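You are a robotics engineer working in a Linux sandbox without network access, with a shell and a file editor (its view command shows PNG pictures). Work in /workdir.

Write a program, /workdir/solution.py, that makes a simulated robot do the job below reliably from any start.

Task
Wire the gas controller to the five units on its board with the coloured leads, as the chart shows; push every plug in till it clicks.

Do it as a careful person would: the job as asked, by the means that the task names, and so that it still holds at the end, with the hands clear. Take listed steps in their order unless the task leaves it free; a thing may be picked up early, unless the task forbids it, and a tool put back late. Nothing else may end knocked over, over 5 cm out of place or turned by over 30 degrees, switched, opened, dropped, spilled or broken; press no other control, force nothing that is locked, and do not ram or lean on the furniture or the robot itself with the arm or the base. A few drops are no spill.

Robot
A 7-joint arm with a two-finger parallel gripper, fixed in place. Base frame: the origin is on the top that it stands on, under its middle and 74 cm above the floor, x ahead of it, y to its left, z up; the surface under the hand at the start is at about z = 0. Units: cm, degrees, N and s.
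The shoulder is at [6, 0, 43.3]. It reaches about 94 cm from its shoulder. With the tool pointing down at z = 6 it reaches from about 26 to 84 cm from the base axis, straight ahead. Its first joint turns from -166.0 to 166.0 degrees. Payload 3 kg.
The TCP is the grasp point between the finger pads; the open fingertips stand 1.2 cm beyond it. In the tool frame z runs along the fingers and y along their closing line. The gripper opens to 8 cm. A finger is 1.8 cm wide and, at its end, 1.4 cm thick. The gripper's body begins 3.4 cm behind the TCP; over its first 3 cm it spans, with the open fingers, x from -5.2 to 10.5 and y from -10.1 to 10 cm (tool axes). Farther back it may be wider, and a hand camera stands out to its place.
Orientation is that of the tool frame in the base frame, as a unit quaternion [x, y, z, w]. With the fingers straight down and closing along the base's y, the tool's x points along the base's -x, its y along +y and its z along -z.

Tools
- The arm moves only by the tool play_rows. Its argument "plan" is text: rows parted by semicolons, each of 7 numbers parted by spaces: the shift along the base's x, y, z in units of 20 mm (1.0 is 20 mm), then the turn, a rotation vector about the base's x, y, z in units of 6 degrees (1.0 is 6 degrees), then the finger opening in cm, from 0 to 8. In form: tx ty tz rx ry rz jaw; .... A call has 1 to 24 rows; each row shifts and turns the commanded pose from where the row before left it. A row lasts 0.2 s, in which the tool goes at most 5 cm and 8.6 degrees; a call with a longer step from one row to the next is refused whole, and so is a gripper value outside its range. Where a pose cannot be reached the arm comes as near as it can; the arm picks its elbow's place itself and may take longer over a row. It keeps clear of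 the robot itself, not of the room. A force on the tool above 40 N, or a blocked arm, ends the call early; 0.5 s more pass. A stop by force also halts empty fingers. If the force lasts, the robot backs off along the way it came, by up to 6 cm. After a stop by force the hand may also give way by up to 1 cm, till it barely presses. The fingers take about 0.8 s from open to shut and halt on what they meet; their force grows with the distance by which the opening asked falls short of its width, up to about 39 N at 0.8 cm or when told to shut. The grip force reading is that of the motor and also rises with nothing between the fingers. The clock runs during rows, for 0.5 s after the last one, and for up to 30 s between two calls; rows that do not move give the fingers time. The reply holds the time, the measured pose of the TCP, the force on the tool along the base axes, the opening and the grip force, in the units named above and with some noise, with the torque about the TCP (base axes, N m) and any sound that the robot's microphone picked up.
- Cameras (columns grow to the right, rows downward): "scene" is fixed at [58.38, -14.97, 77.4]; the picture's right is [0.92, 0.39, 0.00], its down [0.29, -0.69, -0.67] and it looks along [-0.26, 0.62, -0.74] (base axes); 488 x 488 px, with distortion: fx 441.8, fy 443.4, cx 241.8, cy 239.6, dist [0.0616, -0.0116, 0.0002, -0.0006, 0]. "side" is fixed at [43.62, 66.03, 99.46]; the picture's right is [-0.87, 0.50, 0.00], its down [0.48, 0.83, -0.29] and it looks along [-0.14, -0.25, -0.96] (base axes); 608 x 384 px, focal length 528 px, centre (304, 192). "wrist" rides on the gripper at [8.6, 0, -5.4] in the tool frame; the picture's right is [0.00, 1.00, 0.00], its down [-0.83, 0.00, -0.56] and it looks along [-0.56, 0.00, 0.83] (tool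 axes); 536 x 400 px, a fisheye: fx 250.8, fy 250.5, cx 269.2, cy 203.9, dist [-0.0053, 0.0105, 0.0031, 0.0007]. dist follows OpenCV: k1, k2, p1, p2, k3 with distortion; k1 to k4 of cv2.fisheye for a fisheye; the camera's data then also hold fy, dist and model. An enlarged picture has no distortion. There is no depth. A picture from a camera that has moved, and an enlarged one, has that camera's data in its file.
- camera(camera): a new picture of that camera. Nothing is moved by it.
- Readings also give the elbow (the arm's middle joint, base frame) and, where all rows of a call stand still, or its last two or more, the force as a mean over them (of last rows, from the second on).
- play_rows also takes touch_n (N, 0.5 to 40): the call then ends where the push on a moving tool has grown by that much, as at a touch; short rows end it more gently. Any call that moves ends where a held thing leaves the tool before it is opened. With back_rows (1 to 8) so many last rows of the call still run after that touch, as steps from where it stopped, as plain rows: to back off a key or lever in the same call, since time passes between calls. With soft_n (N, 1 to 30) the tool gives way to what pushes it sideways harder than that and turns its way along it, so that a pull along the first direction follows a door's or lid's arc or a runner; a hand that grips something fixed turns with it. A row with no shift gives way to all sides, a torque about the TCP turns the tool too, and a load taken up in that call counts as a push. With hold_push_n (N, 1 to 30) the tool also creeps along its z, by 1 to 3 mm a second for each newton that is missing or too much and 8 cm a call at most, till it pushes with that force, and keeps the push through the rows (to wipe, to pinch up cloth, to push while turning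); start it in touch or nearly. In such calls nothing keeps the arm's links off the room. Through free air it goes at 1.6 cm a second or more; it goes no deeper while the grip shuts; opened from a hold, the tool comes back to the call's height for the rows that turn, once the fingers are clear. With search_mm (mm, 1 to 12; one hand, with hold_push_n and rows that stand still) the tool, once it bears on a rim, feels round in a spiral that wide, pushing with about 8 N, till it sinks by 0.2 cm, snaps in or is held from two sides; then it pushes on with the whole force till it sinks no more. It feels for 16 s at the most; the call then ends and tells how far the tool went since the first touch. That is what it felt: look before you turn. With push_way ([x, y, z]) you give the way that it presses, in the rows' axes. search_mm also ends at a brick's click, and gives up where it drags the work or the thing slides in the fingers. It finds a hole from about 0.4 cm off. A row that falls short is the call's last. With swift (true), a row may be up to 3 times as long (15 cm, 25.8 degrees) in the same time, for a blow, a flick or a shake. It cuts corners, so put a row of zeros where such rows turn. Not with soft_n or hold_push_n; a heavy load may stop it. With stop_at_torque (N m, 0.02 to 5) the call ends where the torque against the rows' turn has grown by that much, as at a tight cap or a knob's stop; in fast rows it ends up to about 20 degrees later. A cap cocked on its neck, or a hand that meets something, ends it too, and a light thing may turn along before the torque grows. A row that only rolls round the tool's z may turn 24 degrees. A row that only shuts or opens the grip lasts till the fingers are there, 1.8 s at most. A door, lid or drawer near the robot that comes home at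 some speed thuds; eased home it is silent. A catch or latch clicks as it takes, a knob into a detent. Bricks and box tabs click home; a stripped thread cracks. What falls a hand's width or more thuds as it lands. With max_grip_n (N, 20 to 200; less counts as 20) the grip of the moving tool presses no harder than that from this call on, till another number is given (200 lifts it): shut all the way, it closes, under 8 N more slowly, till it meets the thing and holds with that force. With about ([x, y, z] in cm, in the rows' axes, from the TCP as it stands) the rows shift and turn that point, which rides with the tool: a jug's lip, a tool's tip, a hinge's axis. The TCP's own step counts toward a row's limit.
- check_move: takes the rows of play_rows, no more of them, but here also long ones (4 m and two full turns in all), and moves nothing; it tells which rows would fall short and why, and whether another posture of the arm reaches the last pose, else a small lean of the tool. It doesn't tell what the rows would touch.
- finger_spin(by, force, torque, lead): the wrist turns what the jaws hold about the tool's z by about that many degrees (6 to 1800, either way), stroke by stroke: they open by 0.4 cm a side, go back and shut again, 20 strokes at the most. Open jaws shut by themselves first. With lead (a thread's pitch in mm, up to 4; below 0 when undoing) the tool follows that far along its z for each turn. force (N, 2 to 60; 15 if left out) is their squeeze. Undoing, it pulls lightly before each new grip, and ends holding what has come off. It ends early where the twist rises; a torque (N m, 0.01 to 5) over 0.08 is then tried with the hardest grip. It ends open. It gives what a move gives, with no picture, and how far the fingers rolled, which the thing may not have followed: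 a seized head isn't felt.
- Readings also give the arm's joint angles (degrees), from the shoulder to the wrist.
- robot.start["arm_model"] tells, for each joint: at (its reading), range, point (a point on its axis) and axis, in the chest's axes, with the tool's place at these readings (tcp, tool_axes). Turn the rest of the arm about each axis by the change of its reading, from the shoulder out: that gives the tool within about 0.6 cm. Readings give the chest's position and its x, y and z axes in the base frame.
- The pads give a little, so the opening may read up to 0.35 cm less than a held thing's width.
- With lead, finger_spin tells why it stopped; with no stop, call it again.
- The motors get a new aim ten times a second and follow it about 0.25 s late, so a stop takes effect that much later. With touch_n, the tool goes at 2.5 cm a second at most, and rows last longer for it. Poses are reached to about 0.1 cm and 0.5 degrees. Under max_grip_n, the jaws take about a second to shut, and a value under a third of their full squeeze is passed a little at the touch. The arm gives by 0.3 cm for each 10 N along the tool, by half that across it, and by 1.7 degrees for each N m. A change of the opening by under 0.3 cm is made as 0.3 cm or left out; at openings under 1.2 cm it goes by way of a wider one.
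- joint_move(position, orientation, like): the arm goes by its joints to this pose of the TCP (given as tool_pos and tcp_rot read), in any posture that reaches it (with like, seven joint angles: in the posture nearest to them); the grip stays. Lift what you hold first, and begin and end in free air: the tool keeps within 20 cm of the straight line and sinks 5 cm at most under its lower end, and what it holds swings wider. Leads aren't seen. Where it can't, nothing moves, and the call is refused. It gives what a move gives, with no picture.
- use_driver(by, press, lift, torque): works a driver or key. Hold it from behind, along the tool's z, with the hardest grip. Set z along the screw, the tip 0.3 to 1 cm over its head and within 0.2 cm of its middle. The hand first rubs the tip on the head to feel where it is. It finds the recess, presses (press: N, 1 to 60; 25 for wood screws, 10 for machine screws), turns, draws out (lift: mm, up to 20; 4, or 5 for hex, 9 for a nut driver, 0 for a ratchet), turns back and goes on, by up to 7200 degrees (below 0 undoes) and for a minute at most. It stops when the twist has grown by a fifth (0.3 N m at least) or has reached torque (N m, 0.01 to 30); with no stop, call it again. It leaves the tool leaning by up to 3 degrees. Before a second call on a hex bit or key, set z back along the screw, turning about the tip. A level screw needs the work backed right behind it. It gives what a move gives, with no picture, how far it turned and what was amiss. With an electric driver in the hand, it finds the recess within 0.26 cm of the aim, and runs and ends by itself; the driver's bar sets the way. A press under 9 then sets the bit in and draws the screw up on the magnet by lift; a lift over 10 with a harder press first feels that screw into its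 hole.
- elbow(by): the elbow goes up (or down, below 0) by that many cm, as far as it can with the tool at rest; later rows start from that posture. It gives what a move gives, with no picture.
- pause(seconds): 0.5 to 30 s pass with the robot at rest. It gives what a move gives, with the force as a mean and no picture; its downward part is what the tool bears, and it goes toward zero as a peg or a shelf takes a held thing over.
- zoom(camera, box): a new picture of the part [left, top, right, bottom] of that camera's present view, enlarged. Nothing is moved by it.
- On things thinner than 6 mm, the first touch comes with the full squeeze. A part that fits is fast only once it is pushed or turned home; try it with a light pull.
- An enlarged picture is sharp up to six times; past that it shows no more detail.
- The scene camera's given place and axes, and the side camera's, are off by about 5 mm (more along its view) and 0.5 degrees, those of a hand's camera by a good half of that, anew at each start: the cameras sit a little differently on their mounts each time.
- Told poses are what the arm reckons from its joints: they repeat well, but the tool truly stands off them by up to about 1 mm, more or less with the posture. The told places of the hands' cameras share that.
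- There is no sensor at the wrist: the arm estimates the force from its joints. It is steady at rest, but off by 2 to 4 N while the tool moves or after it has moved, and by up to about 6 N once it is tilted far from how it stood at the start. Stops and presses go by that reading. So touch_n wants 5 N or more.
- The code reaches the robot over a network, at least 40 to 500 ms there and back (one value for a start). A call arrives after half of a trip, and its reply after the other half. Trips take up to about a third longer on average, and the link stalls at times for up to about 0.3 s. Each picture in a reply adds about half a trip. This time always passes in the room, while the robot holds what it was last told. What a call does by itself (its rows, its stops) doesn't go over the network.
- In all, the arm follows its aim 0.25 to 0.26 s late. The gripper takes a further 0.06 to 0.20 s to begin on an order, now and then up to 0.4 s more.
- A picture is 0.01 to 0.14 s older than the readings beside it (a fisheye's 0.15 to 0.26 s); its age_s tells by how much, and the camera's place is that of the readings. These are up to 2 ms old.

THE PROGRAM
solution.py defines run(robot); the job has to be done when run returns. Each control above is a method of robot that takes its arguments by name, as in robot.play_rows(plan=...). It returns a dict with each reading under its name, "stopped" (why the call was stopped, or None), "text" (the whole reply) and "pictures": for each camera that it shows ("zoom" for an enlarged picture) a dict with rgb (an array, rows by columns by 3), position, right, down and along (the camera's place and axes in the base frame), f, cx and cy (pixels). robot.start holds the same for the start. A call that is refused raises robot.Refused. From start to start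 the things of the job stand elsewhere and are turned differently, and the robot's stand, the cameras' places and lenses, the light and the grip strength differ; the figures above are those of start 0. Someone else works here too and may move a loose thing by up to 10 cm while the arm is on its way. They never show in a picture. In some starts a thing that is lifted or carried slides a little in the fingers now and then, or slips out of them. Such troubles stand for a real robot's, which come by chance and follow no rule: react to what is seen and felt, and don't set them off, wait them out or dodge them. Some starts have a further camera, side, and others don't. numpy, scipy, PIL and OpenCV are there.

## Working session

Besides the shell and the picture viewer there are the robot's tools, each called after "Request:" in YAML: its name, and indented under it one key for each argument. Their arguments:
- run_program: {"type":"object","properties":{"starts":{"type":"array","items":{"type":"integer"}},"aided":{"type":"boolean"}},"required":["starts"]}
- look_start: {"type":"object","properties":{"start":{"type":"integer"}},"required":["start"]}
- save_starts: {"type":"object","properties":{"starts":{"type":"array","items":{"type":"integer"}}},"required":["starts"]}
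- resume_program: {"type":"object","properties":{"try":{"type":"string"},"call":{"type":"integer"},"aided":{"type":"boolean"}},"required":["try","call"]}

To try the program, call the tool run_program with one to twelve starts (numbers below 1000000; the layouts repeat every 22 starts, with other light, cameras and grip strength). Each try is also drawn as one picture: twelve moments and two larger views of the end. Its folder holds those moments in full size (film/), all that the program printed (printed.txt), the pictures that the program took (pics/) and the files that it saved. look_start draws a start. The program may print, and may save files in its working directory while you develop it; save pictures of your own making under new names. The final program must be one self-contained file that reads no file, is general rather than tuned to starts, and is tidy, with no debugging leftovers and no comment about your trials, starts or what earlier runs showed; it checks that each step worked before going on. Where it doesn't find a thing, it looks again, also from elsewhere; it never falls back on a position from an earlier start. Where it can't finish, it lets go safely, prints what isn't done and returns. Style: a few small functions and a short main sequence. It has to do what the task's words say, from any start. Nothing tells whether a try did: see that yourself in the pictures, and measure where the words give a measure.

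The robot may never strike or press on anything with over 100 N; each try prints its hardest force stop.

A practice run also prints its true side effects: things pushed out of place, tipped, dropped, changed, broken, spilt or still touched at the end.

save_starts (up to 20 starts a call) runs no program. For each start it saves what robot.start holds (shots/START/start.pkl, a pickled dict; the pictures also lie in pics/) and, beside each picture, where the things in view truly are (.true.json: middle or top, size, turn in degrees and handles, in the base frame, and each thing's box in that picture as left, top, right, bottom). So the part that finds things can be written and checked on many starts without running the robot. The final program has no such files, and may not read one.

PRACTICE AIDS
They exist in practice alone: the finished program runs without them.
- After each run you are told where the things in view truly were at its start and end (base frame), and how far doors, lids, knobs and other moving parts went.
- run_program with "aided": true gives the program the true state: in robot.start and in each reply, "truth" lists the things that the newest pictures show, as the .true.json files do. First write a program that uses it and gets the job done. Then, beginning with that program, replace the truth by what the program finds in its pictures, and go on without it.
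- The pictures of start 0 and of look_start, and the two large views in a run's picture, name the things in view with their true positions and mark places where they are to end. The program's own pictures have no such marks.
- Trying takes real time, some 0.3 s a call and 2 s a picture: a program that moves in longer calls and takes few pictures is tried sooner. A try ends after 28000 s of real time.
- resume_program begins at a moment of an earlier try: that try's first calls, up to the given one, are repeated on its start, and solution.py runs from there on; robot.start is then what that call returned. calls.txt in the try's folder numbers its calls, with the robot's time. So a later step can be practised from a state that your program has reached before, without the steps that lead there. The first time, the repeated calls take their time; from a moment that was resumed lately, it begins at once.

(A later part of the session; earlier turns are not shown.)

```bash
cd /workdir; cat src/60_act.py src/70_main.py
```

```text
# ---------------------------------------------------------------- choosing a grasp

def first_possible(hand, options, blocks):
    """Of the options (awkwardness, grasp, later grasps...), the best that the hand has room and reach for, or None."""
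    def awkwardness(option):
        wrists = np.array([hand.wrist_angle(grasp.position, grasp.angles[0]) for grasp in option[1:]])
        return option[0] + np.maximum(abs(wrists[[0, -1]]) - 145, 0).sum() / 8 + max(np.ptp(wrists) - 200, 0) / 3

    roomy = (option[1:] for option in sorted(options, key=awkwardness) if clearance(option[1], blocks) > 0.05)
    for grasps in itertools.islice(roomy, 60):
        if hand.can_reach(*[([*g.position[:2], z], g.angles) for g in grasps for z in (TRAVEL_Z, g.position[2], TRAVEL_Z)]):
            return grasps
    return None


def grasps_to_insert(bench, plug, y):
    """Grasps on the plug, each with its awkwardness and with the same grasp before the socket and at it."""
    home, blocks = plug_at_home(bench.board, plug.colour, y), fixed_blocks(bench.board)
    point, rolls = plug.place - 0.3 * plug.axes[:, 0] + 0.47 * UP, (0, 7, -7, 12, -12, 17, -17)
    for cost, grasp in grasps_along(point, plug.axes[:, 0], rolls, (0, 15, -15), (0, 0.2), lambda twist: 2.7 + abs(twist) / 40):
        end = tool_for(home, held_pose(plug, grasp))
        if clearance(end, blocks) > 0.1:
            yield cost, grasp, end._replace(position=end.position + 2.8 * bench.board.axes[:, 0]), end


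def cord_grasps(colour, cord):
    """Grasps on a cord, each with its awkwardness: best near the plug and where the fingers meet no other lead."""
    for (length, place, way, pic), twist in itertools.product(cord, (0, 25, -25, 50, -50)):
        jaw = 1.8 + 1.7 * np.tan(np.radians(abs(twist)))
        patch = grid(np.arange(-1.1, 1.2, 0.2), np.linspace(-1, 1, 41) * (jaw / 2 + 1.6), [0, 1.5]).reshape(12, -1, 3)
        points = place + patch @ turn('z', heading(way) + twist).T
        others = np.mean(sample(pic, points, pic['lead'] - pic[colour]) > 0.6)
        for cost, grasp in grasps_along(place + 0.58 * UP, -way, (0, 10, -10), (twist,), (0,), lambda _: jaw):
            yield cost + length / 2 + 150 * others, grasp


def rolling_grasps(bench, plug, way):
    """Pairs of grasps on the end faces of a plug on its side; from the first to the second it tips onto a broad face."""
    for side, leans in itertools.product((1, -1), ((22, -44), (-44, 22))):
        angles = [np.array([heading(plug.axes[:, 0]) + 90 * side, 0, lean]) for lean in leans]
        grasps = [grasp_at([*plug.place[:2], z] - 1.45 * tool_rotation(a)[:, 2], a, 4.0) for a, z in zip(angles, (0.9, 1.1))]
        leans_over_board = abs(wrap(angles[0][0] - bench.board.yaw)) < 75
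        if not leans_over_board and clearance(grasps[1], bench.blocks()) > 0.05:
            yield 2 * (leans[0] < 0) + 4 * (side * leans[0] * way < 0), *grasps


# ---------------------------------------------------------------- moving leads

def pick(hand, grasp, jaw=0):
    """Go down to the grasp and shut the fingers; gives their gap, 0 if the way was barred."""
    hand.jaw, above = grasp.jaw, grasp.position + 2.5 * UP
    hand.accept_pose()
    if not (hand.go([*above[:2], TRAVEL_Z], grasp.angles) and hand.go(above, step=0.5, touch_n=SNAG_N) and hand.settle(above, grasp.angles)):
        return 0
    if not hand.go(grasp.position, step=0.3, touch_n=8):
        if hand.position[2] > grasp.position[2] + 0.45:
            return 0
        hand.go(hand.position + 0.1 * UP)
    return hand.grip(jaw)


def let_go(hand, jaw=3.0):
    """Open the fingers a little and draw them up; where a cord has caught on the hand, give way to it first."""
    hand.grip(jaw)
    hand.go(hand.position + 2.5 * UP, step=0.6)
    for _ in range(3):
        if hand.rise(step=1, touch_n=SNAG_N):
            return
        hand.go(hand.position + 4 * turn('z', heading(hand.force()))[:, 0] - UP, step=1, touch_n=SNAG_N)


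def carry(hand, position, angles):
    """Take the held lead over a place at travelling height. False if its cord catches or it slips out."""
    hand.rise(step=1, touch_n=SNAG_N)
    if not hand.now['stopped']:
        hand.go([*position[:2], TRAVEL_Z], angles, step=1.5, touch_n=SNAG_N)
    return not hand.now['stopped']


def free_spot(bench, plug, least):
    """A pose for the plug, at least so far off, that is clear of the other leads and draws its own lead nearly straight."""
    spots, others = bench.spots, bench.known_plugs(plug.colour)
    anchor = others[0].place if others else plug.place - LEAD_LENGTH * plug.axes[:, 0]
    slack = LEAD_LENGTH - 3.5 * (len(bench.empty_sockets(plug.colour)) == 1) - np.linalg.norm(spots - anchor, axis=-1)
    distance, reach = (np.linalg.norm(spots - place, axis=-1) for place in (plug.place, bench.hand.shoulder))
    x, y, _ = np.moveaxis(bench.board.from_base(spots), -1, 0)
    faults = [least - distance, -2 * slack, 0.3 * slack, 14 - x, x - 24, -30 - y, y - 26, 36 - reach, (reach - 68) / 2]
    room = 0.25 * ndimage.distance_transform_edt(sum(bench.clutter[colour] for colour in COLOURS if colour != plug.colour) < 0.5)
    score = 1.5 * np.minimum(room, 3.5) - 0.05 * distance - np.maximum(faults, 0).sum(0)
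    spot = spots[np.unravel_index(score.argmax(), score.shape)]
    return Plug(plug.colour, spot, turn('z', heading(spot - anchor)))


def set_down(bench, plug, grasp, least=0):
    """Lay the held lead out with its plug on an open place, or else where it lay; gives the plug's pose there."""
    hand, spot, held = bench.hand, free_spot(bench, plug, least), held_pose(plug, grasp)
    wrist = hand.wrist_angle(spot.place, tool_for(spot, held).angles[0], near=hand.wrist_angle(grasp.position, grasp.angles[0]))
    spot = spot._replace(axes=turn('z', wrist - np.clip(wrist, -150, 150)) @ spot.axes)
    target = tool_for(spot, held)
    note('lay', bench.board.from_base(plug.place), '->', bench.board.from_base(spot.place), round(wrap(target.angles[0] - grasp.angles[0])))
    if not carry(hand, target.position, target.angles):
        spot, target = plug, grasp
        carry(hand, target.position, target.angles)
    hand.go([*hand.position[:2], target.position[2] + 2], step=1, touch_n=SNAG_N)
    hand.go([*hand.position[:2], target.position[2] + 0.2], step=0.3, touch_n=8)
    let_go(hand)
    return spot


def shift(bench, colour, cord, blocks):
    """Take a lead by its cord, draw its plug from under what lies on it, and lay it out on an open place."""
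    hand = bench.hand
    found = first_possible(hand, cord_grasps(colour, cord), blocks)
    if not found:
        note('shift: no hold', len(cord))
        return
    hold = min(cord, key=lambda point: np.linalg.norm((point.place - found[0].position)[:2]))
    gap = pick(hand, found[0])
    note('shift', hold.length, len(cord), found[0].angles - [bench.board.yaw, 0, 0], 'gap', gap)
    if gap < 0.15:
        return let_go(hand, found[0].jaw)
    hand.go(hand.position + 2.5 * UP, step=1)
    hand.go(hand.position + 4 * hold.way + 2 * UP, step=1, touch_n=SNAG_N)
    plug = Plug(colour, hold.place - (hold.length + 1.9) * hold.way + 0.4 * UP, turn('z', heading(-hold.way)))
    set_down(bench, plug, found[0], least=5)


def fetch(bench, colour):
    """Follow a lead from its one known plug, and bring the end that isn't seen onto an open place."""
    for plug in bench.known_plugs(colour)[:1]:
        cord = [CordPoint(44 - length, place, -way, pic) for length, place, way, pic in trace_cord(bench, plug, 43)]
        note('fetch', len(cord), cord and (cord[-1].length, bench.board.from_base(cord[-1].place)))
        shift(bench, colour, [point for point in cord if point.length < 25 and bench.board.from_base(point.place)[0] < 31], bench.blocks())


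def turn_over(bench, plug, way):
    """Take a plug that lies on its side by its ends and tip it, one way or the other, onto a broad face."""
    hand, (plug, _) = bench.hand, look_closely(bench, plug)
    found = plug and first_possible(hand, rolling_grasps(bench, plug, way), bench.blocks())
    note('turn over', found and [g.angles for g in found], err=plug)
    if found:
        start, end = found
        gap = pick(hand, start)
        note('  ends', gap, hand.force(), hand.pose()[0] - start.position)
        if gap > 2 and hand.go(hand.position + UP, step=0.5) and hand.go(end.position + UP, end.angles, turn_step=5):
            note('  rolled', hand.gap())
            hand.go(end.position, step=0.3, touch_n=8)
        let_go(hand, start.jaw + 0.4)


def take(bench, plug, y):
    """Grasp a plug, and nothing with it, so that it can go into a socket, and lift it; gives the grasp or None."""
    hand = bench.hand
    found = first_possible(hand, grasps_to_insert(bench, plug, y), bench.blocks())
    if not found:
        note('nograsp')
        return None
    gap = pick(hand, found[0])
    grasp = Grasp(hand.pose()[0], found[0].angles, gap)
    taken = in_hand(hand, plug.colour, held_pose(plug, grasp))
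    bad = not 1.3 < gap < 2.0 or is_covered(bench.look(taken.place, 2.8), taken)
    note('grasp', grasp.angles - [bench.board.yaw, 0, 0], 'gap', gap, hand.force(), 'cover %.2f' % is_covered.dbg, 'BAD' * int(bad))
    if bad:
        let_go(hand, found[0].jaw)
        return None
    hand.go(hand.position + 2.5 * UP, step=1)
    hand.go([*(hand.position - 1.5 * plug.axes[:, 0])[:2], TRAVEL_Z], step=1, touch_n=SNAG_N)
    return grasp


# ---------------------------------------------------------------- plugging in

def line_up(bench, y, end, nudge):
    """Bring the held plug's nose just before its socket, wide of a neighbouring plug until the finger is beside that."""
    hand, (out, along, _) = bench.hand, bench.board.axes.T
    dodge = 0.3 * along * sum(np.sign(y - other) for other in bench.filled if abs(y - other) < 1.5 * PORT_PITCH)
    start = end.position + 1.9 * out + dodge + (bench.side_error + nudge[0]) * along + nudge[1] * UP
    if not (carry(hand, start, end.angles) and hand.go(start + 3 * UP, end.angles, step=1, touch_n=SNAG_N)
            and hand.go(start, step=0.5, touch_n=SNAG_N) and hand.settle(start, end.angles)):
        note(' blocked', hand.force(), (hand.pose()[0] - start) @ bench.board.axes)
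        return False
    hand.go(start - 0.6 * out, step=0.3, touch_n=8)
    hand.go(hand.position - dodge, step=0.3)
    return hand.gap() > SIDE_GAP


def rock(hand, nose, axis, swing):
    """Rock the held plug to and fro about its nose."""
    rows = [hand.row(twist=share * swing * axis) for share in (0.5, 0.5, 0, -1, -1, 0, 0.5, 0.5, 0, 0)]
    hand.play(rows, about=nose.tolist())


def push_in(bench, end, held):
    """Feel the held plug into its socket, then press and rock it until it clicks. False if it didn't find the socket."""
    hand, (out, along, _) = bench.hand, bench.board.axes.T
    snaps, rest = hand.snaps, hand.force()
    nose = tool_rotation(end.angles) @ (held[0] + 2 * held[1][:, 0])
    hand.play(hand.still(10), hold_push_n=30, push_way=(-out).tolist(), search_mm=4)
    hand.accept_pose()
    note(' push', (hand.pose()[0] - end.position) @ bench.board.axes, hand.snaps - snaps, np.round(hand.now['joint angles']))
    if hand.snaps == snaps and (hand.position - end.position) @ out > 0.75:
        hand.go(hand.position + 1.3 * out, step=0.5)
        return False
    for force, axis, swing in ((16, along, 1.5), (22, along, 3), (24, UP, 2)):
        for _ in range(3):
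            missing = force - (hand.force() - rest) @ out
            if missing > 3:
                hand.go(hand.position - out * min(missing / 24, 0.7), step=0.3)
        rock(hand, nose, axis, swing)
        note(' rock', (hand.pose()[0] - end.position) @ bench.board.axes, hand.force() - rest, hand.snaps - snaps)
        if hand.snaps > snaps:
            bench.side_error += ((hand.pose()[0] - end.position) @ along - bench.side_error) / min(len(bench.filled) + 1, 3)
            break
    hand.go(hand.pose()[0])
    return True


def insert(bench, colour, y, held):
    """Carry the held plug to a socket, checking over the bare table how it is held, and push it in. False if it isn't in."""
    hand, home = bench.hand, plug_at_home(bench.board, colour, y)
    over_table, angles = bench.board.to_base([13, np.clip(y, -22, 22), 0]), (tool_for(home, held).angles[0], 0, -12)
    for nudge in NUDGES:
        held = carry(hand, over_table, angles) and measure_hold(bench, colour, held)
        if not held or not -0.6 < (held[0] @ held[1])[0] < 1.2:
            return False
        end = tool_for(home, held)
        if line_up(bench, y, end, nudge) and push_in(bench, end, held):
            return True
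    return False


def press_home(bench, plug):
    """Push a plug that sits in its socket from behind, with a finger on either side of its cord. True if it clicked."""
    hand, snaps, (out, along, _) = bench.hand, bench.hand.snaps, bench.board.axes.T
    options = grasps_along(plug.place + 2.8 * out + 0.2 * UP, -out, (0,), (0,), (0,), lambda _: 2.0)
    found = first_possible(hand, options, fixed_blocks(bench.board))
    if found and pick(hand, found[0], jaw=1.0):
        wiggle = [hand.row(0.1 * share * way) for way in (UP, along) for share in (1, 0, -1, -1, 0, 1)]
        hand.play(hand.still(10) + wiggle, hold_push_n=30, push_way=(-out).tolist())
        note(' press', (hand.pose()[0] - found[0].position) @ bench.board.axes, hand.force(), hand.gap(), hand.snaps - snaps)
        hand.go(hand.position + 1.8 * out, step=0.5)
        hand.accept_pose()
    let_go(hand, 2.0)
    return hand.snaps > snaps


def check_socket(bench, colour, y, doubtful=False):
    """Look whether a plug sits in the socket, and press it home if it stands out or hasn't clicked. False if there is none."""
    home = plug_at_home(bench.board, colour, y)
    plug = look_in_socket(bench, home)
    if plug is None:
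        bench.filled.pop(y, None)
        return False
    bench.filled[y] = home
    if (doubtful or y in bench.unclicked or np.linalg.norm(plug.place - home.place) > 0.35) and press_home(bench, plug):
        bench.unclicked.discard(y)
    return True


def connect(bench, plug, y, attempt):
    """Put a loose plug into a socket, or else leave it better placed for the next attempt."""
    hand, snaps, (seen, covered) = bench.hand, bench.hand.snaps, look_closely(bench, plug)
    if seen is None:
        note('not there', look_closely.dbg[1])
        return bench.phantoms.append(plug)
    note('close', seen.colour, 'm%.2f' % look_closely.dbg[1], 'covered' * int(covered), err=seen)
    grasp = None if covered and attempt % 3 < 2 else take(bench, seen, y)
    if grasp is None:
        shift(bench, seen.colour, trace_cord(bench, seen, 15), bench.blocks() + [plug_block(seen)])
    elif abs(hand.gap() - SIDE_GAP) < 0.1:
        turn_over(bench, set_down(bench, seen, grasp), (-1) ** attempt)
    elif insert(bench, seen.colour, y, held_pose(seen, grasp)):
        let_go(hand, 2.1)
        bench.filled[y] = plug_at_home(bench.board, seen.colour, y)
        bench.unclicked.discard(y)
        if hand.snaps == snaps:
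            bench.unclicked.add(y)
            check_socket(bench, seen.colour, y)
    elif hand.gap() > 0.2:
        set_down(bench, seen, grasp)


# ---------------------------------------------------------------- the job

def next_socket(bench, attempts):
    """The lead and socket to do next: from the board outward, port beside port, each lead's unit before its port.

    What has given trouble is put off.
    """
    def order(colour, y):
        port = next(place for place in bench.wiring[colour] if place in bench.board.ports)
        if len(bench.empty_sockets(colour)) == 1:
            return 0
        out = np.mean([bench.board.from_base(plug.place)[0] for plug in bench.known_plugs(colour)] or [50])
        apart = not any(abs(port - other) < 1.5 * PORT_PITCH for other in bench.filled)
        return 10 + out + 20 * apart + 80 * (y == port)

    return min(((colour, y) for colour in COLOURS for y in bench.empty_sockets(colour)),
               key=lambda socket: order(*socket) + 3 * attempts[socket[1]] ** 2)


def plug_for(bench, colour, y):
    """Take the plug for a socket off the list of loose ones: the plug farther along the board goes to the socket farther along."""
    sockets, plugs = bench.empty_sockets(colour), [plug for plug in bench.loose if plug.colour == colour]
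    along = [bench.board.from_base(plug.place)[1] for plug in plugs]
    middle = np.mean(along if len(plugs) == 2 else sockets)
    plug = next((plug for plug, place in zip(plugs, along) if y == sockets[-1 if place > middle else 0]), None)
    bench.loose = [other for other in bench.loose if other is not plug]
    return plug


def wire_up(bench):
    """Connect plug after plug, with a fresh look before each, until all are seen to be home."""
    hand, attempts = bench.hand, Counter()
    for _ in range(MOST_TURNS):
        survey(bench)
        note('loose', *['%s(%.0f,%.0f)' % (p.colour[0], *bench.board.from_base(p.place)[:2]) for p in bench.loose],
             '' if len(bench.loose) + len(bench.filled) == 10 else 'MISSING')
        colour, y = next_socket(bench, attempts)
        note('== %s to %.0f' % (colour, y), attempts[y])
        plug, pops = plug_for(bench, colour, y), hand.pops
        if plug:
            connect(bench, plug, y, attempts[y])
        elif not check_socket(bench, colour, y, doubtful=True):
            fetch(bench, colour)
        attempts[y] += 1
        if len(bench.filled) == 10 or hand.pops > pops:
            for y, home in sorted(bench.filled.items()):
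                check_socket(bench, home.colour, y, doubtful=hand.pops > pops)
        if len(bench.filled) == 10:
            return


def clear_away(hand):
    """Put down what may still be held, and take the hand well up."""
    if hand.jaw == 0 and hand.gap() > 0.2:
        hand.go([*hand.position[:2], 2.0], step=0.5, touch_n=8)
        let_go(hand)
    hand.rise(26)


def run(robot):
    hand, bench = Hand(robot), None
    try:
        bench = study_bench(hand)
        if bench:
            note('board', bench.board.origin, round(bench.board.yaw, 2), hand.mount_error)
            wire_up(bench)
    except robot.Refused as refusal:
        print('The robot refused a move:', refusal)
    clear_away(hand)
    missing = [colour for colour in COLOURS if bench is None or bench.empty_sockets(colour) or bench.unclicked & {*bench.wiring[colour]}]
    print('Not done: these leads are not fully connected: ' + ', '.join(missing) if missing else 'All five leads are connected.')
```

```bash
cd /workdir; cat src/50_room.py src/55_look.py; cat dev.py
```

```text
# ---------------------------------------------------------------- room for the hand

def fixed_blocks(board):
    """What the hand must keep off, as rows of (x, y, yaw, half length, half width, top)."""
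    blocks = [(-5, 2, 5, 32, BOARD_TOP), (-4, 0, 4, 8.6, UNIT_TOP), (-6, 0, 2.2, 8.6, 6.9)]
    for y, top in zip(board.units, FITTING_TOPS):
        blocks += [(-2.2, y, 2.2, 2.8, UNIT_TOP), (-2.5, y, *((1.0, 1.6) if top > 6.2 else (2.0, 2.0)), top)]
    stand = (0, 4.8, 0, 14.3, 17.2, 10.2)
    return [(*board.to_base([x, y, 0])[:2], board.yaw, *rest) for x, y, *rest in blocks] + [stand]


def plug_block(plug):
    return (*(plug.place + 0.2 * plug.axes[:, 0])[:2], heading(plug.axes[:, 0]), 2.2, 0.9, plug.place[2] + 0.85)


def clearance(grasp, blocks):
    """The least distance of the hand's underside from the table and the blocks, in cm; below 0 where it is in them."""
    finger = grid([-0.9, 0, 0.9], [0, 0.5, 1], np.linspace(1.2, -3.4, 8))
    finger[..., 1] = grasp.jaw / 2 + finger[..., 1] * (1.15 + 0.3 * (1.2 - finger[..., 2]))
    palm = grid(np.linspace(-2.5, 2.5, 6), np.linspace(-10.2, 10.2, 28), [-3.2])
    camera = grid(np.linspace(-5.3, 10.6, 20), np.linspace(-3, 3, 7), [-3.2])
    points = np.concatenate([part.reshape(-1, 3) for part in (finger, finger * [1, -1, 1], palm, camera)])
    x, y, z = (grasp.position + points @ tool_rotation(grasp.angles).T).T[:, :, None]
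    bx, by, yaw, length, width, top = np.array(blocks).T
    along = ((x - bx) + 1j * (y - by)) * np.exp(-1j * np.radians(yaw))
    return min(z.min(), np.max([abs(along.real) - length, abs(along.imag) - width, z - top], 0).min())


def grasp_at(point, angles, jaw):
    """The grasp that has the middle of the finger pads at a point."""
    return Grasp(point - PAD_MIDDLE * tool_rotation(angles)[:, 2], np.array(angles, float), jaw)


def grasps_along(point, direction, rolls, twists, lifts, jaw):
    """Ways to take a thing that lies along a direction, with the camera behind it or ahead: (awkwardness, grasp)."""
    pitch = np.degrees(np.arcsin(direction[2]))
    for side, leans in ((-1, (8, 0, 15, -6, 21, -12)), (1, (-12, -22, 0, -32, 10))):
        for lean, roll, twist, lift in itertools.product(leans, rolls, twists, lifts):
            angles = (heading(side * direction) + twist, roll, lean - side * pitch)
            cost = abs(lean - leans[0]) / 8 + abs(roll) / 5 + abs(twist) / 6 + lift / 0.15
            yield cost, grasp_at(point + lift * UP, angles, jaw(twist))


def held_pose(plug, grasp):
    """The plug's pose in the tool frame, once the pads have squared it up."""
    rotation = tool_rotation(grasp.angles)
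    nose = rotation.T @ plug.axes[:, 0] * [1, 0, 1]
    nose /= np.linalg.norm(nose)
    left = np.array([0, -np.sign(nose[0]), 0])
    return rotation.T @ (plug.place - grasp.position) * [1, 0, 1], np.array([nose, left, np.cross(nose, left)]).T


def plug_at_home(board, colour, y):
    return Plug(colour, board.to_base([HOME_DEPTH, y, SOCKET_Z]), turn('z', board.yaw + 180))


def tool_for(plug, held):
    """The grasp that puts a plug, held at that pose in the tool frame, at its pose."""
    rotation = plug.axes @ held[1].T
    return Grasp(plug.place - rotation @ held[0], tool_angles(rotation), 1.8)


# ---------------------------------------------------------------- looking

class Bench:
    """What is known of the work: the board, the wiring asked for and the plugs."""

    def __init__(self, hand, board, table, wiring):
        self.hand, self.board, self.table, self.wiring = hand, board, table, wiring
        self.filled, self.unclicked, self.loose, self.phantoms, self.side_error = {}, set(), [], [], 0.0
        self.spots = board.to_base(grid(np.arange(-2, 35, 0.25), np.arange(-48, 46, 0.25), [0.8])[:, :, 0])
        self.clutter = {colour: np.zeros(self.spots.shape[:2]) for colour in COLOURS}

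    def empty_sockets(self, colour):
        return [y for y in self.wiring[colour] if y not in self.filled]

    def known_plugs(self, colour):
        return [plug for plug in [*self.filled.values(), *self.loose] if plug.colour == colour]

    def blocks(self):
        return fixed_blocks(self.board) + [plug_block(plug) for plug in [*self.filled.values(), *self.loose]]

    def look(self, at=None, reach=None):
        return paint(self.hand.look(at, reach), self.table)

    def hover(self, x, y, z):
        """Take the hand over a board place, as near as it reaches; near the stand it leans in, to spare the wrist."""
        hand = self.hand
        inward = hand.shoulder - self.board.to_base([x, y, 0])
        reach = np.linalg.norm(inward)
        position = hand.shoulder - inward * np.clip(reach, 30, 73) / reach + z * UP
        ahead, left, _ = inward @ self.board.axes / reach * np.clip(50 - 0.85 * (reach + z), 0, 16)
        hand.go(position, (self.board.yaw, left, -ahead))


def find_board(hand, fixed_pics):
    """The board, measured with the hand camera, and the labels of its units. None if it isn't found."""
    for origin, yaw in board_guesses(fixed_pics):
        board, pics = Board(origin, yaw), []
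        hand.rise(36)
        hand.go(board.to_base([12, 0, 36]), (yaw, 0, 0))
        for x, y, z, swing, lean in SOCKET_VIEWS:
            hand.go(board.to_base([x, y + x * np.tan(np.radians(swing)), z]), (yaw + swing, 0, lean))
            pics.append(hand.look(board.socket(y), 11.5))
            if len(pics) == 1 and len(socket_pixels(pics[0], board)) < 3:
                break
        board = fit_board(hand, pics, board)
        board = board and fit_board(hand, pics, board)
        if board:
            square_on = [hand.corrected(pic) for pic, view in zip(pics, SOCKET_VIEWS) if view[3:] == (0, 10)]
            return board, [unit_label(square_on, board, y) for y in board.units]
    return None


def study_bench(hand):
    """Find the board and read the chart, from new places where a look fails. None if that can't be done."""
    pics = hand.robot.start['pictures']
    for y in (4, 12, -4):
        found = find_board(hand, [pic for name, pic in pics.items() if name != 'wrist'])
        if found:
            board, labels = found
            hand.go(board.to_base([22, y, 18]), (board.yaw, 0, 0))
            table = table_colour([hand.look()])
            hand.go(board.to_base([14, y, 26]), (board.yaw, 0, 48))
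            wiring = read_chart(paint(hand.look(board.to_base([-24, y, 13]), 27), table), labels, board)
            if wiring:
                return Bench(hand, board, table, wiring)
        hand.go(hand.position + [0, 0, 45 - hand.position[2]])
        pics = {name: hand.robot.camera(camera=name)['pictures'][name] for name in pics if name != 'wrist'}
    return None


def is_mistaken(bench, plug, pic):
    """Whether what was taken for a loose plug is one that sits in its socket, or one of the hand's own fingers."""
    eye, (position, rotation) = pic['position'], pic['pose']
    ray = (plug.place - eye) / np.linalg.norm(plug.place - eye)
    return (any(home.colour == plug.colour and np.linalg.norm(np.cross(home.place - eye, ray)) < 1.5 for home in bench.filled.values())
            or any(hidden((eye - position) @ rotation, (plug.place - position) @ rotation, box) for box in OPEN_FINGERS))


def sweep(bench, x, y, z):
    """Look over the table from a board place and from either side of it; note where the leads lie and give the plugs seen."""
    along, stops, found = bench.board.from_base(bench.spots[0])[:, 1], y + np.array([-22, 0, 22]), []
    for stop in stops[::1 if bench.board.from_base(bench.hand.position)[1] < 0 else -1]:
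        bench.hover(x, stop, z)
        pic = bench.look()
        farther = abs(along - stop) - abs(along - stops[:, None]).min(0)
        for colour in COLOURS:
            bench.clutter[colour][:, farther == 0] = sample(pic, bench.spots[:, farther == 0] - 0.5 * UP, pic[colour])
        for colour in filter(bench.empty_sockets, COLOURS):
            for evidence, plug in spot_plugs(pic, colour, bench.spots[:, farther < 10]):
                doubts = sum(is_same(plug, other) for other in bench.phantoms) + (not 0 < bench.board.from_base(plug.place)[0] < 31)
                if not is_mistaken(bench, plug, pic):
                    found.append((evidence - 0.25 * doubts, plug))
    return found


def is_same(plug, other):
    return plug.colour == other.colour and np.linalg.norm(plug.place - other.place) < 3


def survey(bench):
    """Find the loose plugs, looking from further places while any is missing."""
    hand, found = bench.hand, []
    hand.jaw = 8
    hand.rise()
    hand.untwist(bench.board.to_base([22, -6, 32]), (bench.board.yaw, 0, 0))
    for *place, least in SURVEY_VIEWS:
        found, bench.loose = found + sweep(bench, *place), []
        for evidence, plug in sorted(found, key=lambda f: -f[0]):
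            if evidence > least and len(bench.known_plugs(plug.colour)) < 2 and not any(is_same(plug, other) for other in bench.loose):
                bench.loose.append(plug)
        if len(bench.loose) + len(bench.filled) == 10:
            return
        note('short', len(bench.loose) + len(bench.filled))


def is_covered(pic, plug):
    """Whether another lead is seen in front of the plug's top."""
    top = plug.place + grid(np.arange(-1.2, 0.9, 0.1), np.arange(-0.7, 0.8, 0.1), [0.8])[:, :, 0] @ plug.axes.T
    is_covered.dbg = np.mean(sample(pic, top, pic['lead'] - pic[plug.colour]) > 0.5)
    return np.mean(sample(pic, top, pic['lead'] - pic[plug.colour]) > 0.5) > 0.05


def look_closely(bench, plug):
    """The plug as two near views show it (None if it isn't there), and whether another lead lies over it."""
    (x, y, _), pics = bench.board.from_base(plug.place), []
    for side in (-4.5, 4.5):
        bench.hover(max(x - 3, 10), np.clip(y, -26, 24) + side, TRAVEL_Z)
        pics.append(bench.look(plug.place, 5.5))
    area = [*plug.place[:2], 0.8] + grid(*[np.arange(-4, 4, 0.2)] * 2, [0])[:, :, 0]
    guesses = [found for pic in pics for _, found in spot_plugs(pic, plug.colour, area)[:1]]
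    fits = [fit_plug(pics, plug.colour, guess[1:], ANYWHERE) for guess in guesses]
    pose, match = max(fits, key=lambda fit: fit[1], default=(None, 0))
    look_closely.dbg = pics, match
    if match < 0.4:
        return None, False
    plug = Plug(plug.colour, *pose)
    return plug, all(is_covered(pic, plug) for pic in pics)


def look_in_socket(bench, home):
    """The plug that should sit in a socket, as it is seen there. None if it is seen from neither side."""
    y, bench.hand.jaw = bench.board.from_base(home.place)[1], 8
    for side in (3, -5):
        bench.hover(6, np.clip(y, -24, 24) + side, TRAVEL_Z + 1)
        pose, match = fit_plug([bench.look(home.place, 4)], home.colour, home[1:], IN_SOCKET)
        note('socket', home.colour, 'm%.2f' % match, (pose[0] - home.place) @ bench.board.axes)
        if match > 0.3:
            return Plug(home.colour, *pose)
    return None


def trace_cord(bench, plug, length):
    """Follow a plug's cord from its boot, across other leads, for so many cm at most; gives the points where it is seen."""
    place, way, found = plug.place - 1.9 * plug.axes[:, 0], -plug.axes[:, 0], []
    for step in range(length):
        if step % 15 == 0:
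            x, y, _ = bench.board.from_base(place + 6 * way)
            bench.hover(np.clip(x - 3, 9, 22), np.clip(y, -26, 24), 15)
            pic = bench.look()
        place[2] = np.interp(step, [0, 4 + 2.5 * plug.place[2]], [plug.place[2], 0.25])
        ways = np.array([turn('z', heading(way) + bend)[:, 0] for bend in range(-32, 33, 4)])
        own, leads = (sample(pic, place + ways[:, None] * np.arange(0.8, 3.0, 0.1)[:, None], pic[name]).mean(1) for name in (plug.colour, 'lead'))
        best = (ndimage.gaussian_filter1d(own + 0.3 * (leads - own), 1.0) - 0.005 * abs(np.arange(-8, 9))).argmax()
        way = ways[best]
        if own[best] > 0.25:
            found.append(CordPoint(step, place, way, pic))
        elif step > 4 + (found[-1].length if found else 0):
            break
        place = place + way
    return found


def in_hand(hand, colour, held):
    """The plug that is held at that pose in the tool frame."""
    position, rotation = hand.pose()
    return Plug(colour, position + rotation @ held[0], rotation @ held[1])


def measure_hold(bench, colour, held):
    """The pose of the held plug in the tool frame. None if the fingers don't hold it properly."""
    hand, guess = bench.hand, in_hand(bench.hand, colour, held)
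    if not -0.1 < hand.gap() - FLAT_GAP < 0.2:
        return None
    pose, match = fit_plug([bench.look(guess.place, 2.8)], colour, guess[1:], IN_FINGERS)
    note('hold', colour, 'm%.2f' % match, (pose[0] - guess.place) @ guess.axes, err=Plug(colour, *pose))
    if match < 0.5:
        return None
    return held_pose(Plug(colour, *pose), Grasp(hand.pose()[0], tool_angles(hand.pose()[1]), 0))


# ---- development recorder
import pickle, traceback
np.set_printoptions(precision=2,suppress=True,linewidth=200)
REC=[]
def note(*a,err=None):
    r=REC[0]; s=' '.join(str(x) for x in a)
    if err is not None:
        T=[t for t in r.log[-1][2].get('truth',[]) if t['name']==err.colour+' plug']
        if T:
            t=min(T,key=lambda t:np.linalg.norm(t['centre']-err.place))
            s+=' err %s yaw %.1f pitch %.1f/%s z%s'%(((err.place+.33*err.axes[:,0]-t['centre'])@turn('z',heading(err.axes[:,0]))).round(2),wrap(heading(err.axes[:,0])-t['yaw']-90),np.degrees(np.arcsin(err.axes[2,0])),t['tilt'],t['centre'][2])
    r.notes.append('%d %s'%(len(r.log)-1,s))
class Rec:
    def __init__(s, robot):
        s.r=robot; s.start=robot.start; s.Refused=robot.Refused; s.log=[('start',{},s.slim(robot.start))]; s.notes=[]
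    def slim(s,rep):
        rep=dict(rep); rep['pictures']={c:{**p,'rgb':cv2.imencode('.png',np.ascontiguousarray(p['rgb']))[1]} for c,p in rep.get('pictures',{}).items()}; return rep
    def __getattr__(s,name):
        def call(**k):
            rep=getattr(s.r,name)(**k); s.log.append((name,k,s.slim(rep)))
            if rep.get('stopped') and 'it sank and' not in rep['stopped'] or 'out of reach' in rep['text'] and name!='check_move': note('   !',(rep.get('stopped') or '').replace('the force on the tool changed by as much as was asked','TOUCH').split(';')[0][11:90] or [l for l in rep['text'].split('\n') if 'reach' in l][0][50:150],rep['ft_force'],np.round(rep['tool_pos'],1))
            if 'heard' in rep['text'] and 'heard: snap\n' not in rep['text']+'\n': note('   ',[l for l in rep['text'].split('\n') if 'heard' in l])
            return rep
        return call
_run=run
def run(robot):
    rec=Rec(robot); REC[:]=[rec]
    try: _run(rec)
    except Exception: print(traceback.format_exc()[-700:])
    finally: pickle.dump(rec.log,open('log.pkl','wb')); open('notes.txt','w').write('\n'.join(rec.notes)+'\n')
```

```bash
cd /workdir; ls runs | tail -14; cat nt.sh; cat tab.py; ls runs/035_start18; grep -v -E "^[0-9]+ +(rock|push|hold|socket)" runs/035_start18/notes.txt | cut -c1-170 | tail -130
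```

```text
034_start1
034_start4
035_start1
035_start10
035_start12
035_start15
035_start18
035_start2
035_start21
035_start3
035_start4
035_start5
035_start7
035_start9
# compact notes: only the unusual lines
python - "$@" <<'PY'
import sys,re
for d in sys.argv[1:]:
    L=open(d+'/notes.txt').read().split('\n'); out=[]; rocks=[]; last=''
    for l in L:
        w=l.split()
        if len(w)<2: continue
        k=w[1]; keep=True
        if k=='==': last=' '.join(w[2:]); keep=False; rocks.append(-1)
        elif k=='loose': keep='MISSING' in l
        elif k=='board': keep=False
        elif k in('close','hold'):
            m=float(re.search(r' m([\d.]+)',l)[1]); e=re.search(r'err \[(.*?)\]',l)
            keep=m<0.65 or 'covered' in l or (e and max(abs(float(x)) for x in e[1].split())>0.3)
        elif k=='grasp':
            g=float(re.search(r'gap ([\d.]+)',l)[1]); keep='BAD' in l or not 1.65<g<1.83 or float(re.search(r'cover ([\d.]+)',l)[1])>0.02
        elif k in('push','rock'): keep=False; rocks[-1]+=1
        elif k=='socket':
            m=float(re.search(r' m([\d.]+)',l)[1]); e=re.search(r'\[(.*?)\]',l); keep=m<0.5 or max(abs(float(x)) for x in e[1].split())>0.25
        if keep:
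            if last: out.append(' ['+last+']'); last=''
            out.append(re.sub(r'\s+',' ',l.replace(' yaw ',' y').replace(' pitch ',' p').replace('the force on the tool passed its limit at','LIMIT').replace('(the readings are from','') )[:130])
    print('###',d,'rocks',''.join(str(r) if r>=0 else '-' for r in rocks)); print('\n'.join(out))
PY
import sys,re
# one letter per event, per socket
for d in sys.argv[1:]:
    seq={};cur=None
    for l in open(d+'/notes.txt'):
        w=l.split()
        if len(w)<2: continue
        if w[1]=='==':
            cur=w[2][0]+w[4]; seq.setdefault(cur,[]).append('%s:'%w[0]); continue
        if cur is None: continue
        e=''
        if w[1]=='grasp':
            g=float(re.search(r'gap ([\d.]+)',l)[1]); e='0' if g<1.3 else 'S' if g<1.62 else 'F' if g<2 else 'D'
            if 'BAD' in l: e+='!'
        elif w[1]=='turn': e='n' if 'None' in l else 'u'
        elif w[1]=='ends' and float(w[2])<2: e='x'
        elif w[1]=='shift': e='T'+w[2]+('' if float(w[-1])>.15 else 'o')
        elif w[1]=='shift:': e='t'
        elif w[1]=='nograsp': e='g'
        elif w[1]=='fetch': e='H'
        elif w[1]=='lay': e='_'
        elif w[1]=='close' and 'covered' in l: e='c'
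        elif w[1]=='not': e='?'
        elif w[1]=='blocked': e='b'
        elif w[1]=='push': e='p'
        elif w[1]=='press': e='P'+w[-1]
        elif 'left the tool' in l: e='SLIP'
        elif 'passed its limit' in l: e='L'+re.search(r'at (\d+) N',l)[1]
        elif 'was blocked' in l: e='BLK'
        elif 'reach' in l or 'short by' in l: e='r'
        elif 'pop' in l: e='POP'
        elif 'thud' in l: e='THUD'
        seq[cur][-1]+=e
    print(d[5:],' | '.join(k+' '+' '.join(v) for k,v in seq.items() if len(v)>1 or not v[0].endswith(':Fp')))
calls.txt
film.png
notes.txt
printed.txt
solution.py
107 loose g(23,-23) g(27,24) w(16,20) w(14,-27) b(20,17) b(2,-19) r(9,-20) y(5,14) r(7,27) y(5,-34) 
107 == yellow to 30 1
111 close yellow m0.90  err [-0.05 -0.04  0.03] yaw 0.4 pitch -1.1/90 z0.8
118    ! row 10: TOUCH [-0.9, -0.9, 5.3] [25.7 58.1  2.5]
118 grasp [-94.5  -17.    -1.05] gap 0 [-0.9 -0.9  5.3] cover 0.00 BAD
123 shift: no hold 15
130 loose g(23,-23) g(27,24) w(16,20) w(14,-27) b(20,17) b(2,-19) r(9,-20) y(5,14) r(7,27) y(5,-34) 
130 == red to 23 0
134 close red m1.00  err [-0.04 -0.02 -0.02] yaw 1.6 pitch -1.6/90 z0.8
142 grasp [-86.27 -12.    13.4 ] gap 1.81 [ 0.  -0.2  6. ] cover 0.00 
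170 loose g(23,-23) g(27,24) w(16,20) w(14,-27) b(25,20) y(5,14) r(9,-16) y(5,-34) b(1,-21) 
170 == red to 0 0
174 close red m1.00  err [ 0.13 -0.   -0.  ] yaw -1.4 pitch -1.3/90 z0.8
182 grasp [-106.29    0.    -20.75] gap 1.73 [-0.5 -0.2  2.5] cover 0.00 
210 loose g(23,-23) g(27,24) b(25,20) w(16,20) w(14,-27) y(5,14) y(5,-33) b(1,-21) 
210 == white to -25 0
214 close white m0.99  err [ 0.14 -0.    0.03] yaw -1.5 pitch -1.7/90 z0.8
222 grasp [-93.34   0.   -20.25] gap 1.73 [-1.6  0.1  2.3] cover 0.00 
271  press [-0.7   0.03 -0.16] [28.6  5.5 -2.4] 0.99 1
282 loose g(23,-23) g(27,24) w(18,13) b(25,20) y(5,14) y(5,-33) b(1,-21) 
282 == white to -3 0
286 close white m1.00  err [-0.1  -0.05  0.01] yaw 1.0 pitch -2.2/90 z0.8
294 grasp [-90.9    0.     5.77] gap 1.71 [0.6 0.9 0.8] cover 0.00 
321 loose g(23,-23) g(27,24) b(25,17) y(5,14) y(5,-33) b(1,-23) 
321 == blue to 15 1
325 close blue m0.86  err [-0.02 -0.05  0.12] yaw 90.8 pitch -11.2/79 z1.1
333 grasp [-95.09   0.    -3.17] gap 1.51 [-0.3 -0.4  2.4] cover 0.00 
335 lay [25.44 16.7   1.28] -> [21.25 13.25  0.8 ] -24
348 turn over None err [-0.13 -0.03  0.18] yaw 72.1 pitch -0.7/90 z0.9
355 loose g(23,-23) g(27,24) b(22,16) y(6,14) b(1,-22) y(5,-33) 
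355 == blue to 15 2
359 close blue m0.83  err [-0.12 -0.04  0.16] yaw 72.0 pitch -2.1/90 z0.9
367 grasp [-89.86   0.     5.86] gap 1.51 [-1.3  0.4  2.3] cover 0.00 
369 lay [22.16 16.49  1.08] -> [20.  14.   0.8] -27
382 turn over None err [-0.13 -0.    0.12] yaw 74.9 pitch -0.1/90 z0.9
389 loose g(23,-23) g(27,24) b(21,17) y(5,14) y(5,-34) b(1,-23) 
389 == green to -16 0
393 close green m0.99  err [ 0.16 -0.01  0.06] yaw -1.7 pitch -2.9/90 z0.8
401 grasp [-95.62   0.    -9.14] gap 1.71 [-0.8 -0.1  1. ] cover 0.00 
431 loose g(26,18) b(21,17) y(5,14) y(5,-34) b(1,-23) 
431 == green to -6 0
435 close green m0.97  err [-0.13 -0.01  0.07] yaw 0.4 pitch -1.5/90 z0.8
443 grasp [-102.43    0.      6.49] gap 1.71 [-1.   0.3  2.3] cover 0.00 
470 loose b(21,17) y(5,14) y(4,-33) b(1,-23) 
470 == yellow to 30 2
474 close yellow m1.00  err [-0.05 -0.04  0.03] yaw 0.6 pitch -0.7/90 z0.8
482 grasp [-95.27 -17.    -0.74] gap 1.78 [-0.6 -1.7  7.4] cover 0.00 
512 loose b(21,17) y(8,-10) b(1,-22) 
512 == yellow to 6 0
516 close yellow m1.00  err [0.12 0.05 0.08] yaw -1.3 pitch -2.0/90 z0.8
524 grasp [-99.21  -7.    -9.98] gap 1.76 [-1.8 -0.6  4.5] cover 0.01 
553 loose b(23,22) b(2,-19) 
553 == blue to 15 3
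557 close blue m0.87  err [-0.04 -0.01 -0.1 ] yaw 52.6 pitch -0.3/90 z0.9
565 grasp [-106.23    0.      7.7 ] gap 1.53 [0.7 0.2 2.7] cover 0.00 
567 lay [22.81 22.29  0.8 ] -> [20.5  13.75  0.8 ] -12
578 turn over None
585 loose b(22,20) b(3,-19) 
585 == blue to 15 4
589 close blue m0.84  err [-0.09 -0.04 -0.04] yaw 92.0 pitch -0.4/90 z0.9
597 grasp [-100.86    0.      7.6 ] gap 1.51 [0.6 0.7 0.3] cover 0.00 
599 lay [21.98 20.42  0.87] -> [20.5  13.75  0.8 ] -18
610 turn over None
617 loose b(22,19) b(3,-19) 
617 == blue to 15 5
621 close blue m0.82  err [-0.09 -0.08  0.13] yaw 119.5 pitch -1.6/90 z0.9
629 grasp [-94.39   0.     6.4 ] gap 1.51 [-1.   0.3  1.5] cover 0.00 
631 lay [21.76 18.92  1.04] -> [20.75 13.5   0.8 ] -25
642 turn over None
649 loose b(22,19) b(3,-19) 
649 == blue to 3 0
653 close blue m0.92  err [0.12 0.11 0.08] yaw 42.7 pitch -0.9/90 z0.9
653 nograsp
661    ! row 8: TOUCH [-0.5, -3.2, 2.1] [23.7 30.9  2.6]
661 shift 3 15 [-98.18   0.   -32.  ] gap 0
671 loose b(22,19) b(3,-19) 
671 == blue to 3 1
675 close blue m0.93  err [0.15 0.12 0.08] yaw 42.5 pitch -1.0/90 z0.9
675 nograsp
683    ! row 7: TOUCH [-1.2, -0.4, 3.4] [23.8 31.   2.8]
683 shift 3 15 [-98.39   0.   -32.  ] gap 0
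693 loose b(22,19) b(3,-19) 
693 == blue to 3 2
697 close blue m0.93  err [0.14 0.14 0.13] yaw 42.4 pitch -1.1/90 z0.9
697 nograsp
706 shift 3 15 [-98.47   0.   -22.  ] gap 0.33
708 lay [  3.08 -19.05   1.08] -> [ 17.5  -27.25   0.8 ] 3
722 loose b(16,16) b(18,-27) 
722 == blue to 3 3
726 close blue m0.85  err [0.18 0.04 0.16] yaw -90.3 pitch -2.4/88 z0.9
734 grasp [-98.22   0.    -9.57] gap 1.51 [-1.5  1.   2. ] cover 0.00 
736 lay [ 17.88 -27.03   1.07] -> [ 19.  -30.    0.8] 11
748 turn over [array([-190.66,    0.  ,   22.  ]), array([-190.66,    0.  ,  -44.  ])] err [0.2  0.04 0.18] yaw -33.7 pitch -0.5/90 z0.9
754    ! w 4 (row 4: joint 6 at its end (1 is at the shoulder); short by 0.4 cm and 0.0 degrees) [-0.5, -0.6, 2.0] [38.9 16.7  4.5]
754   ends 0 [-0.5 -0.6  2. ] [0.02 0.02 1.8 ]
758 untwist [ 72.  30. -32. 164.   6. -24.  50.]
760    -> [  38.    5.    9.  130.   -1.   45. -132.]
766 loose b(16,15) b(19,-28) 
766 == blue to 15 6
770 close blue m0.98  err [-0.04 -0.08 -0.04] yaw 0.3 pitch -1.1/90 z0.8
778 grasp [-120.54    0.      6.86] gap 1.71 [-2.1  1.3  6.4] cover 0.00 
806 loose b(19,-22) 
806 == blue to 3 4
810 close blue m0.86  err [ 0.18 -0.    0.16] yaw -90.0 pitch -3.0/89 z0.9
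818 grasp [-93.89   0.    -9.03] gap 1.51 [1.2 0.1 3.6] cover 0.00 
820 lay [ 18.72 -22.41   1.08] -> [ 19.25 -24.     0.8 ] 28
824    ! row 8: TOUCH [-1.7, -0.4, 3.3] [39.  21.4  2.1]
832 turn over [array([-182.75,    0.  ,  -44.  ]), array([-182.75,    0.  ,   22.  ])] err [0.15 0.02 0.12] yaw -42.7 pitch -3.4/90 z0.9
839   ends 2.66 [-0.5 -1.8  3.3] [-0.02 -0.03  0.02]
841   rolled 2.66
842    ! row 6: TOUCH [-1.1, 0.4, 3.0] [38.6 21.4  3. ]
846 untwist [ 91.  37. -36. 140. 135.   1. -70.]
848    -> [  47.    5.   -0.  130.    0.   45. -133.]
854 loose b(20,-23) 
854 == blue to 3 5
858 close blue m0.85  err [ 0.12 -0.03  0.11] yaw -34.6 pitch -2.4/90 z0.9
866 grasp [-91.5   0.   -9.6] gap 1.51 [0.7 0.2 2.4] cover 0.00 
868 lay [ 20.29 -23.15   1.02] -> [ 20.25 -23.5    0.8 ] 28
880 turn over [array([-179.89,    0.  ,   22.  ]), array([-179.89,    0.  ,  -44.  ])] err [0.11 0.02 0.18] yaw -37.9 pitch -3.4/90 z0.9
887   ends 2.66 [-1.2  1.9  2.1] [0.04 0.01 0.03]
889   rolled 2.66
901 loose b(20,-23) 
901 == blue to 3 6
905 close blue m0.86  err [0.12 0.09 0.13] yaw -32.4 pitch -2.5/90 z0.9
913 grasp [-95.32   0.    -9.51] gap 1.51 [-0.3  1.3  2.6] cover 0.00 
915 lay [ 20.32 -23.26   1.04] -> [ 20.25 -23.5    0.8 ] 31
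927 turn over [array([-179.47,    0.  ,  -44.  ]), array([-179.47,    0.  ,   22.  ])] err [0.09 0.07 0.16] yaw -37.5 pitch -3.2/90 z0.9
934   ends 2.66 [-1.  -3.6  2.5] [-0.01 -0.04  0.05]
936   rolled 2.66
937    ! row 6: TOUCH [-0.4, 0.7, 1.2] [39.7 21.4  3. ]
```

```bash
cd /workdir; python tab.py runs/035_start*; grep -v -E "^[0-9]+ +(rock|push|hold|socket)" runs/035_start18/notes.txt | cut -c1-170 | head -22
```

```text
035_start1 w-26 187:FpP1 | y30 362:gT2_ 451:Fp
035_start10 w-26 187:FpP1
035_start12 y30 110:gT3_ 419:F!T2_ 459:Fp | w-3 291:cT4_ 321:S_n 353:D!T6o 387:D!T7o 688:D!T10o 720:D!T4_ 759:S_ux 803:D!T4_ 843:Fp | y6 499:FSLIP 523:Fp | g-6 604:0!t 626:FSLIP 649:Fp
035_start15 b3 66:gT2_ 96:Fp | w-3 270:cT4_ 299:Fp
035_start18 b15 26:S_u 321:S_n 355:S_n 553:S_n 585:S_n 617:S_n 766:Fp | y30 85:0!t 107:0!t 470:Fp | w-25 210:FppP1 | b3 649:gT3o 671:gT3o 693:gT3_ 722:S_urx 806:S_u 854:S_u 901:S_u
035_start2 b3 66:gT14_ 97:gT2_ 126:Fp | r22 166:gt 179:gt 192:gt 285:gT3_ 529:Fp | w-26 314:FpP1 | w-3 373:0!T3_ 411:Fp | r0 569:Fbbb_ 618:Fbbb_ 667:Fbpb_ 722:Fbpb_ 777:Fbbb_ 826:F_ 857:Fbbb_ 906:Fbpb_
035_start21 b15 26:gt 39:gt 311:gt 486:gt 499:gt 512:gt 719:gT10_ 804:cT3_ | w-3 97:L40S_u 144:gT2_ 179:Fp | b3 525:Fbpb_ 583:S_urx 624:S_u 672:S_u 748:Fbpb_ 833:Fbpb_
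035_start3 w-25 187:FpP1 | g-6 406:F!T5_ 446:Fp
035_start4 b3 71:gT14_ 102:gT4_ 133:Fp | w-26 254:FpBLK
035_start5 w-26 184:FpP1 | w-3 243:0!T5_ 281:Fp
035_start7 
035_start9 b15 106:gT5_ 256:Fp
19 board [20.04 44.91  0.  ] -0.12 [-0.37  0.18  0.54 -0.02 -0.28 -0.15]
26 loose g(23,-23) g(27,24) w(14,-27) w(16,20) r(9,-20) y(5,13) b(2,-13) r(7,27) b(5,34) y(5,-34) 
26 == blue to 15 0
30 close blue m0.88  err [ 0.02 -0.05  0.01] yaw -34.4 pitch -0.2/90 z0.9
52 grasp [ 77.76   7.   -11.8 ] gap 1.51 [-0.2  0.5  2.5] cover 0.00 
54 lay [ 4.95 33.9   0.91] -> [19.  14.5  0.8] -20
66 turn over [array([103.72,   0.  ,  22.  ]), array([103.72,   0.  , -44.  ])] err [ 0.01 -0.02 -0.14] yaw 90.7 pitch -4.1/89 z0.9
72   ends 2.67 [-1.1  0.7  2. ] [ 0.01  0.04 -0.02]
74   rolled 2.67
85 loose g(27,24) g(23,-23) w(14,-27) w(16,20) b(2,-19) b(20,17) r(9,-20) y(6,14) r(7,27) y(5,-33) 
85 == yellow to 30 0
89 close yellow m0.90  err [-0.04  0.01  0.02] yaw 1.1 pitch -1.0/90 z0.8
95    ! row 10: TOUCH [-0.7, -0.5, 3.6] [25.7 58.2  2.5]
95 grasp [-94.78 -17.    -0.96] gap 0 [-0.7 -0.5  3.6] cover 0.00 BAD
100 shift: no hold 15
107 loose g(23,-23) g(27,24) w(16,20) w(14,-27) b(20,17) b(2,-19) r(9,-20) y(5,14) r(7,27) y(5,-34) 
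107 == yellow to 30 1
111 close yellow m0.90  err [-0.05 -0.04  0.03] yaw 0.4 pitch -1.1/90 z0.8
118    ! row 10: TOUCH [-0.9, -0.9, 5.3] [25.7 58.1  2.5]
118 grasp [-94.5  -17.    -1.05] gap 0 [-0.9 -0.9  5.3] cover 0.00 BAD
123 shift: no hold 15
130 loose g(23,-23) g(27,24) w(16,20) w(14,-27) b(20,17) b(2,-19) r(9,-20) y(5,14) r(7,27) y(5,-34) 
```

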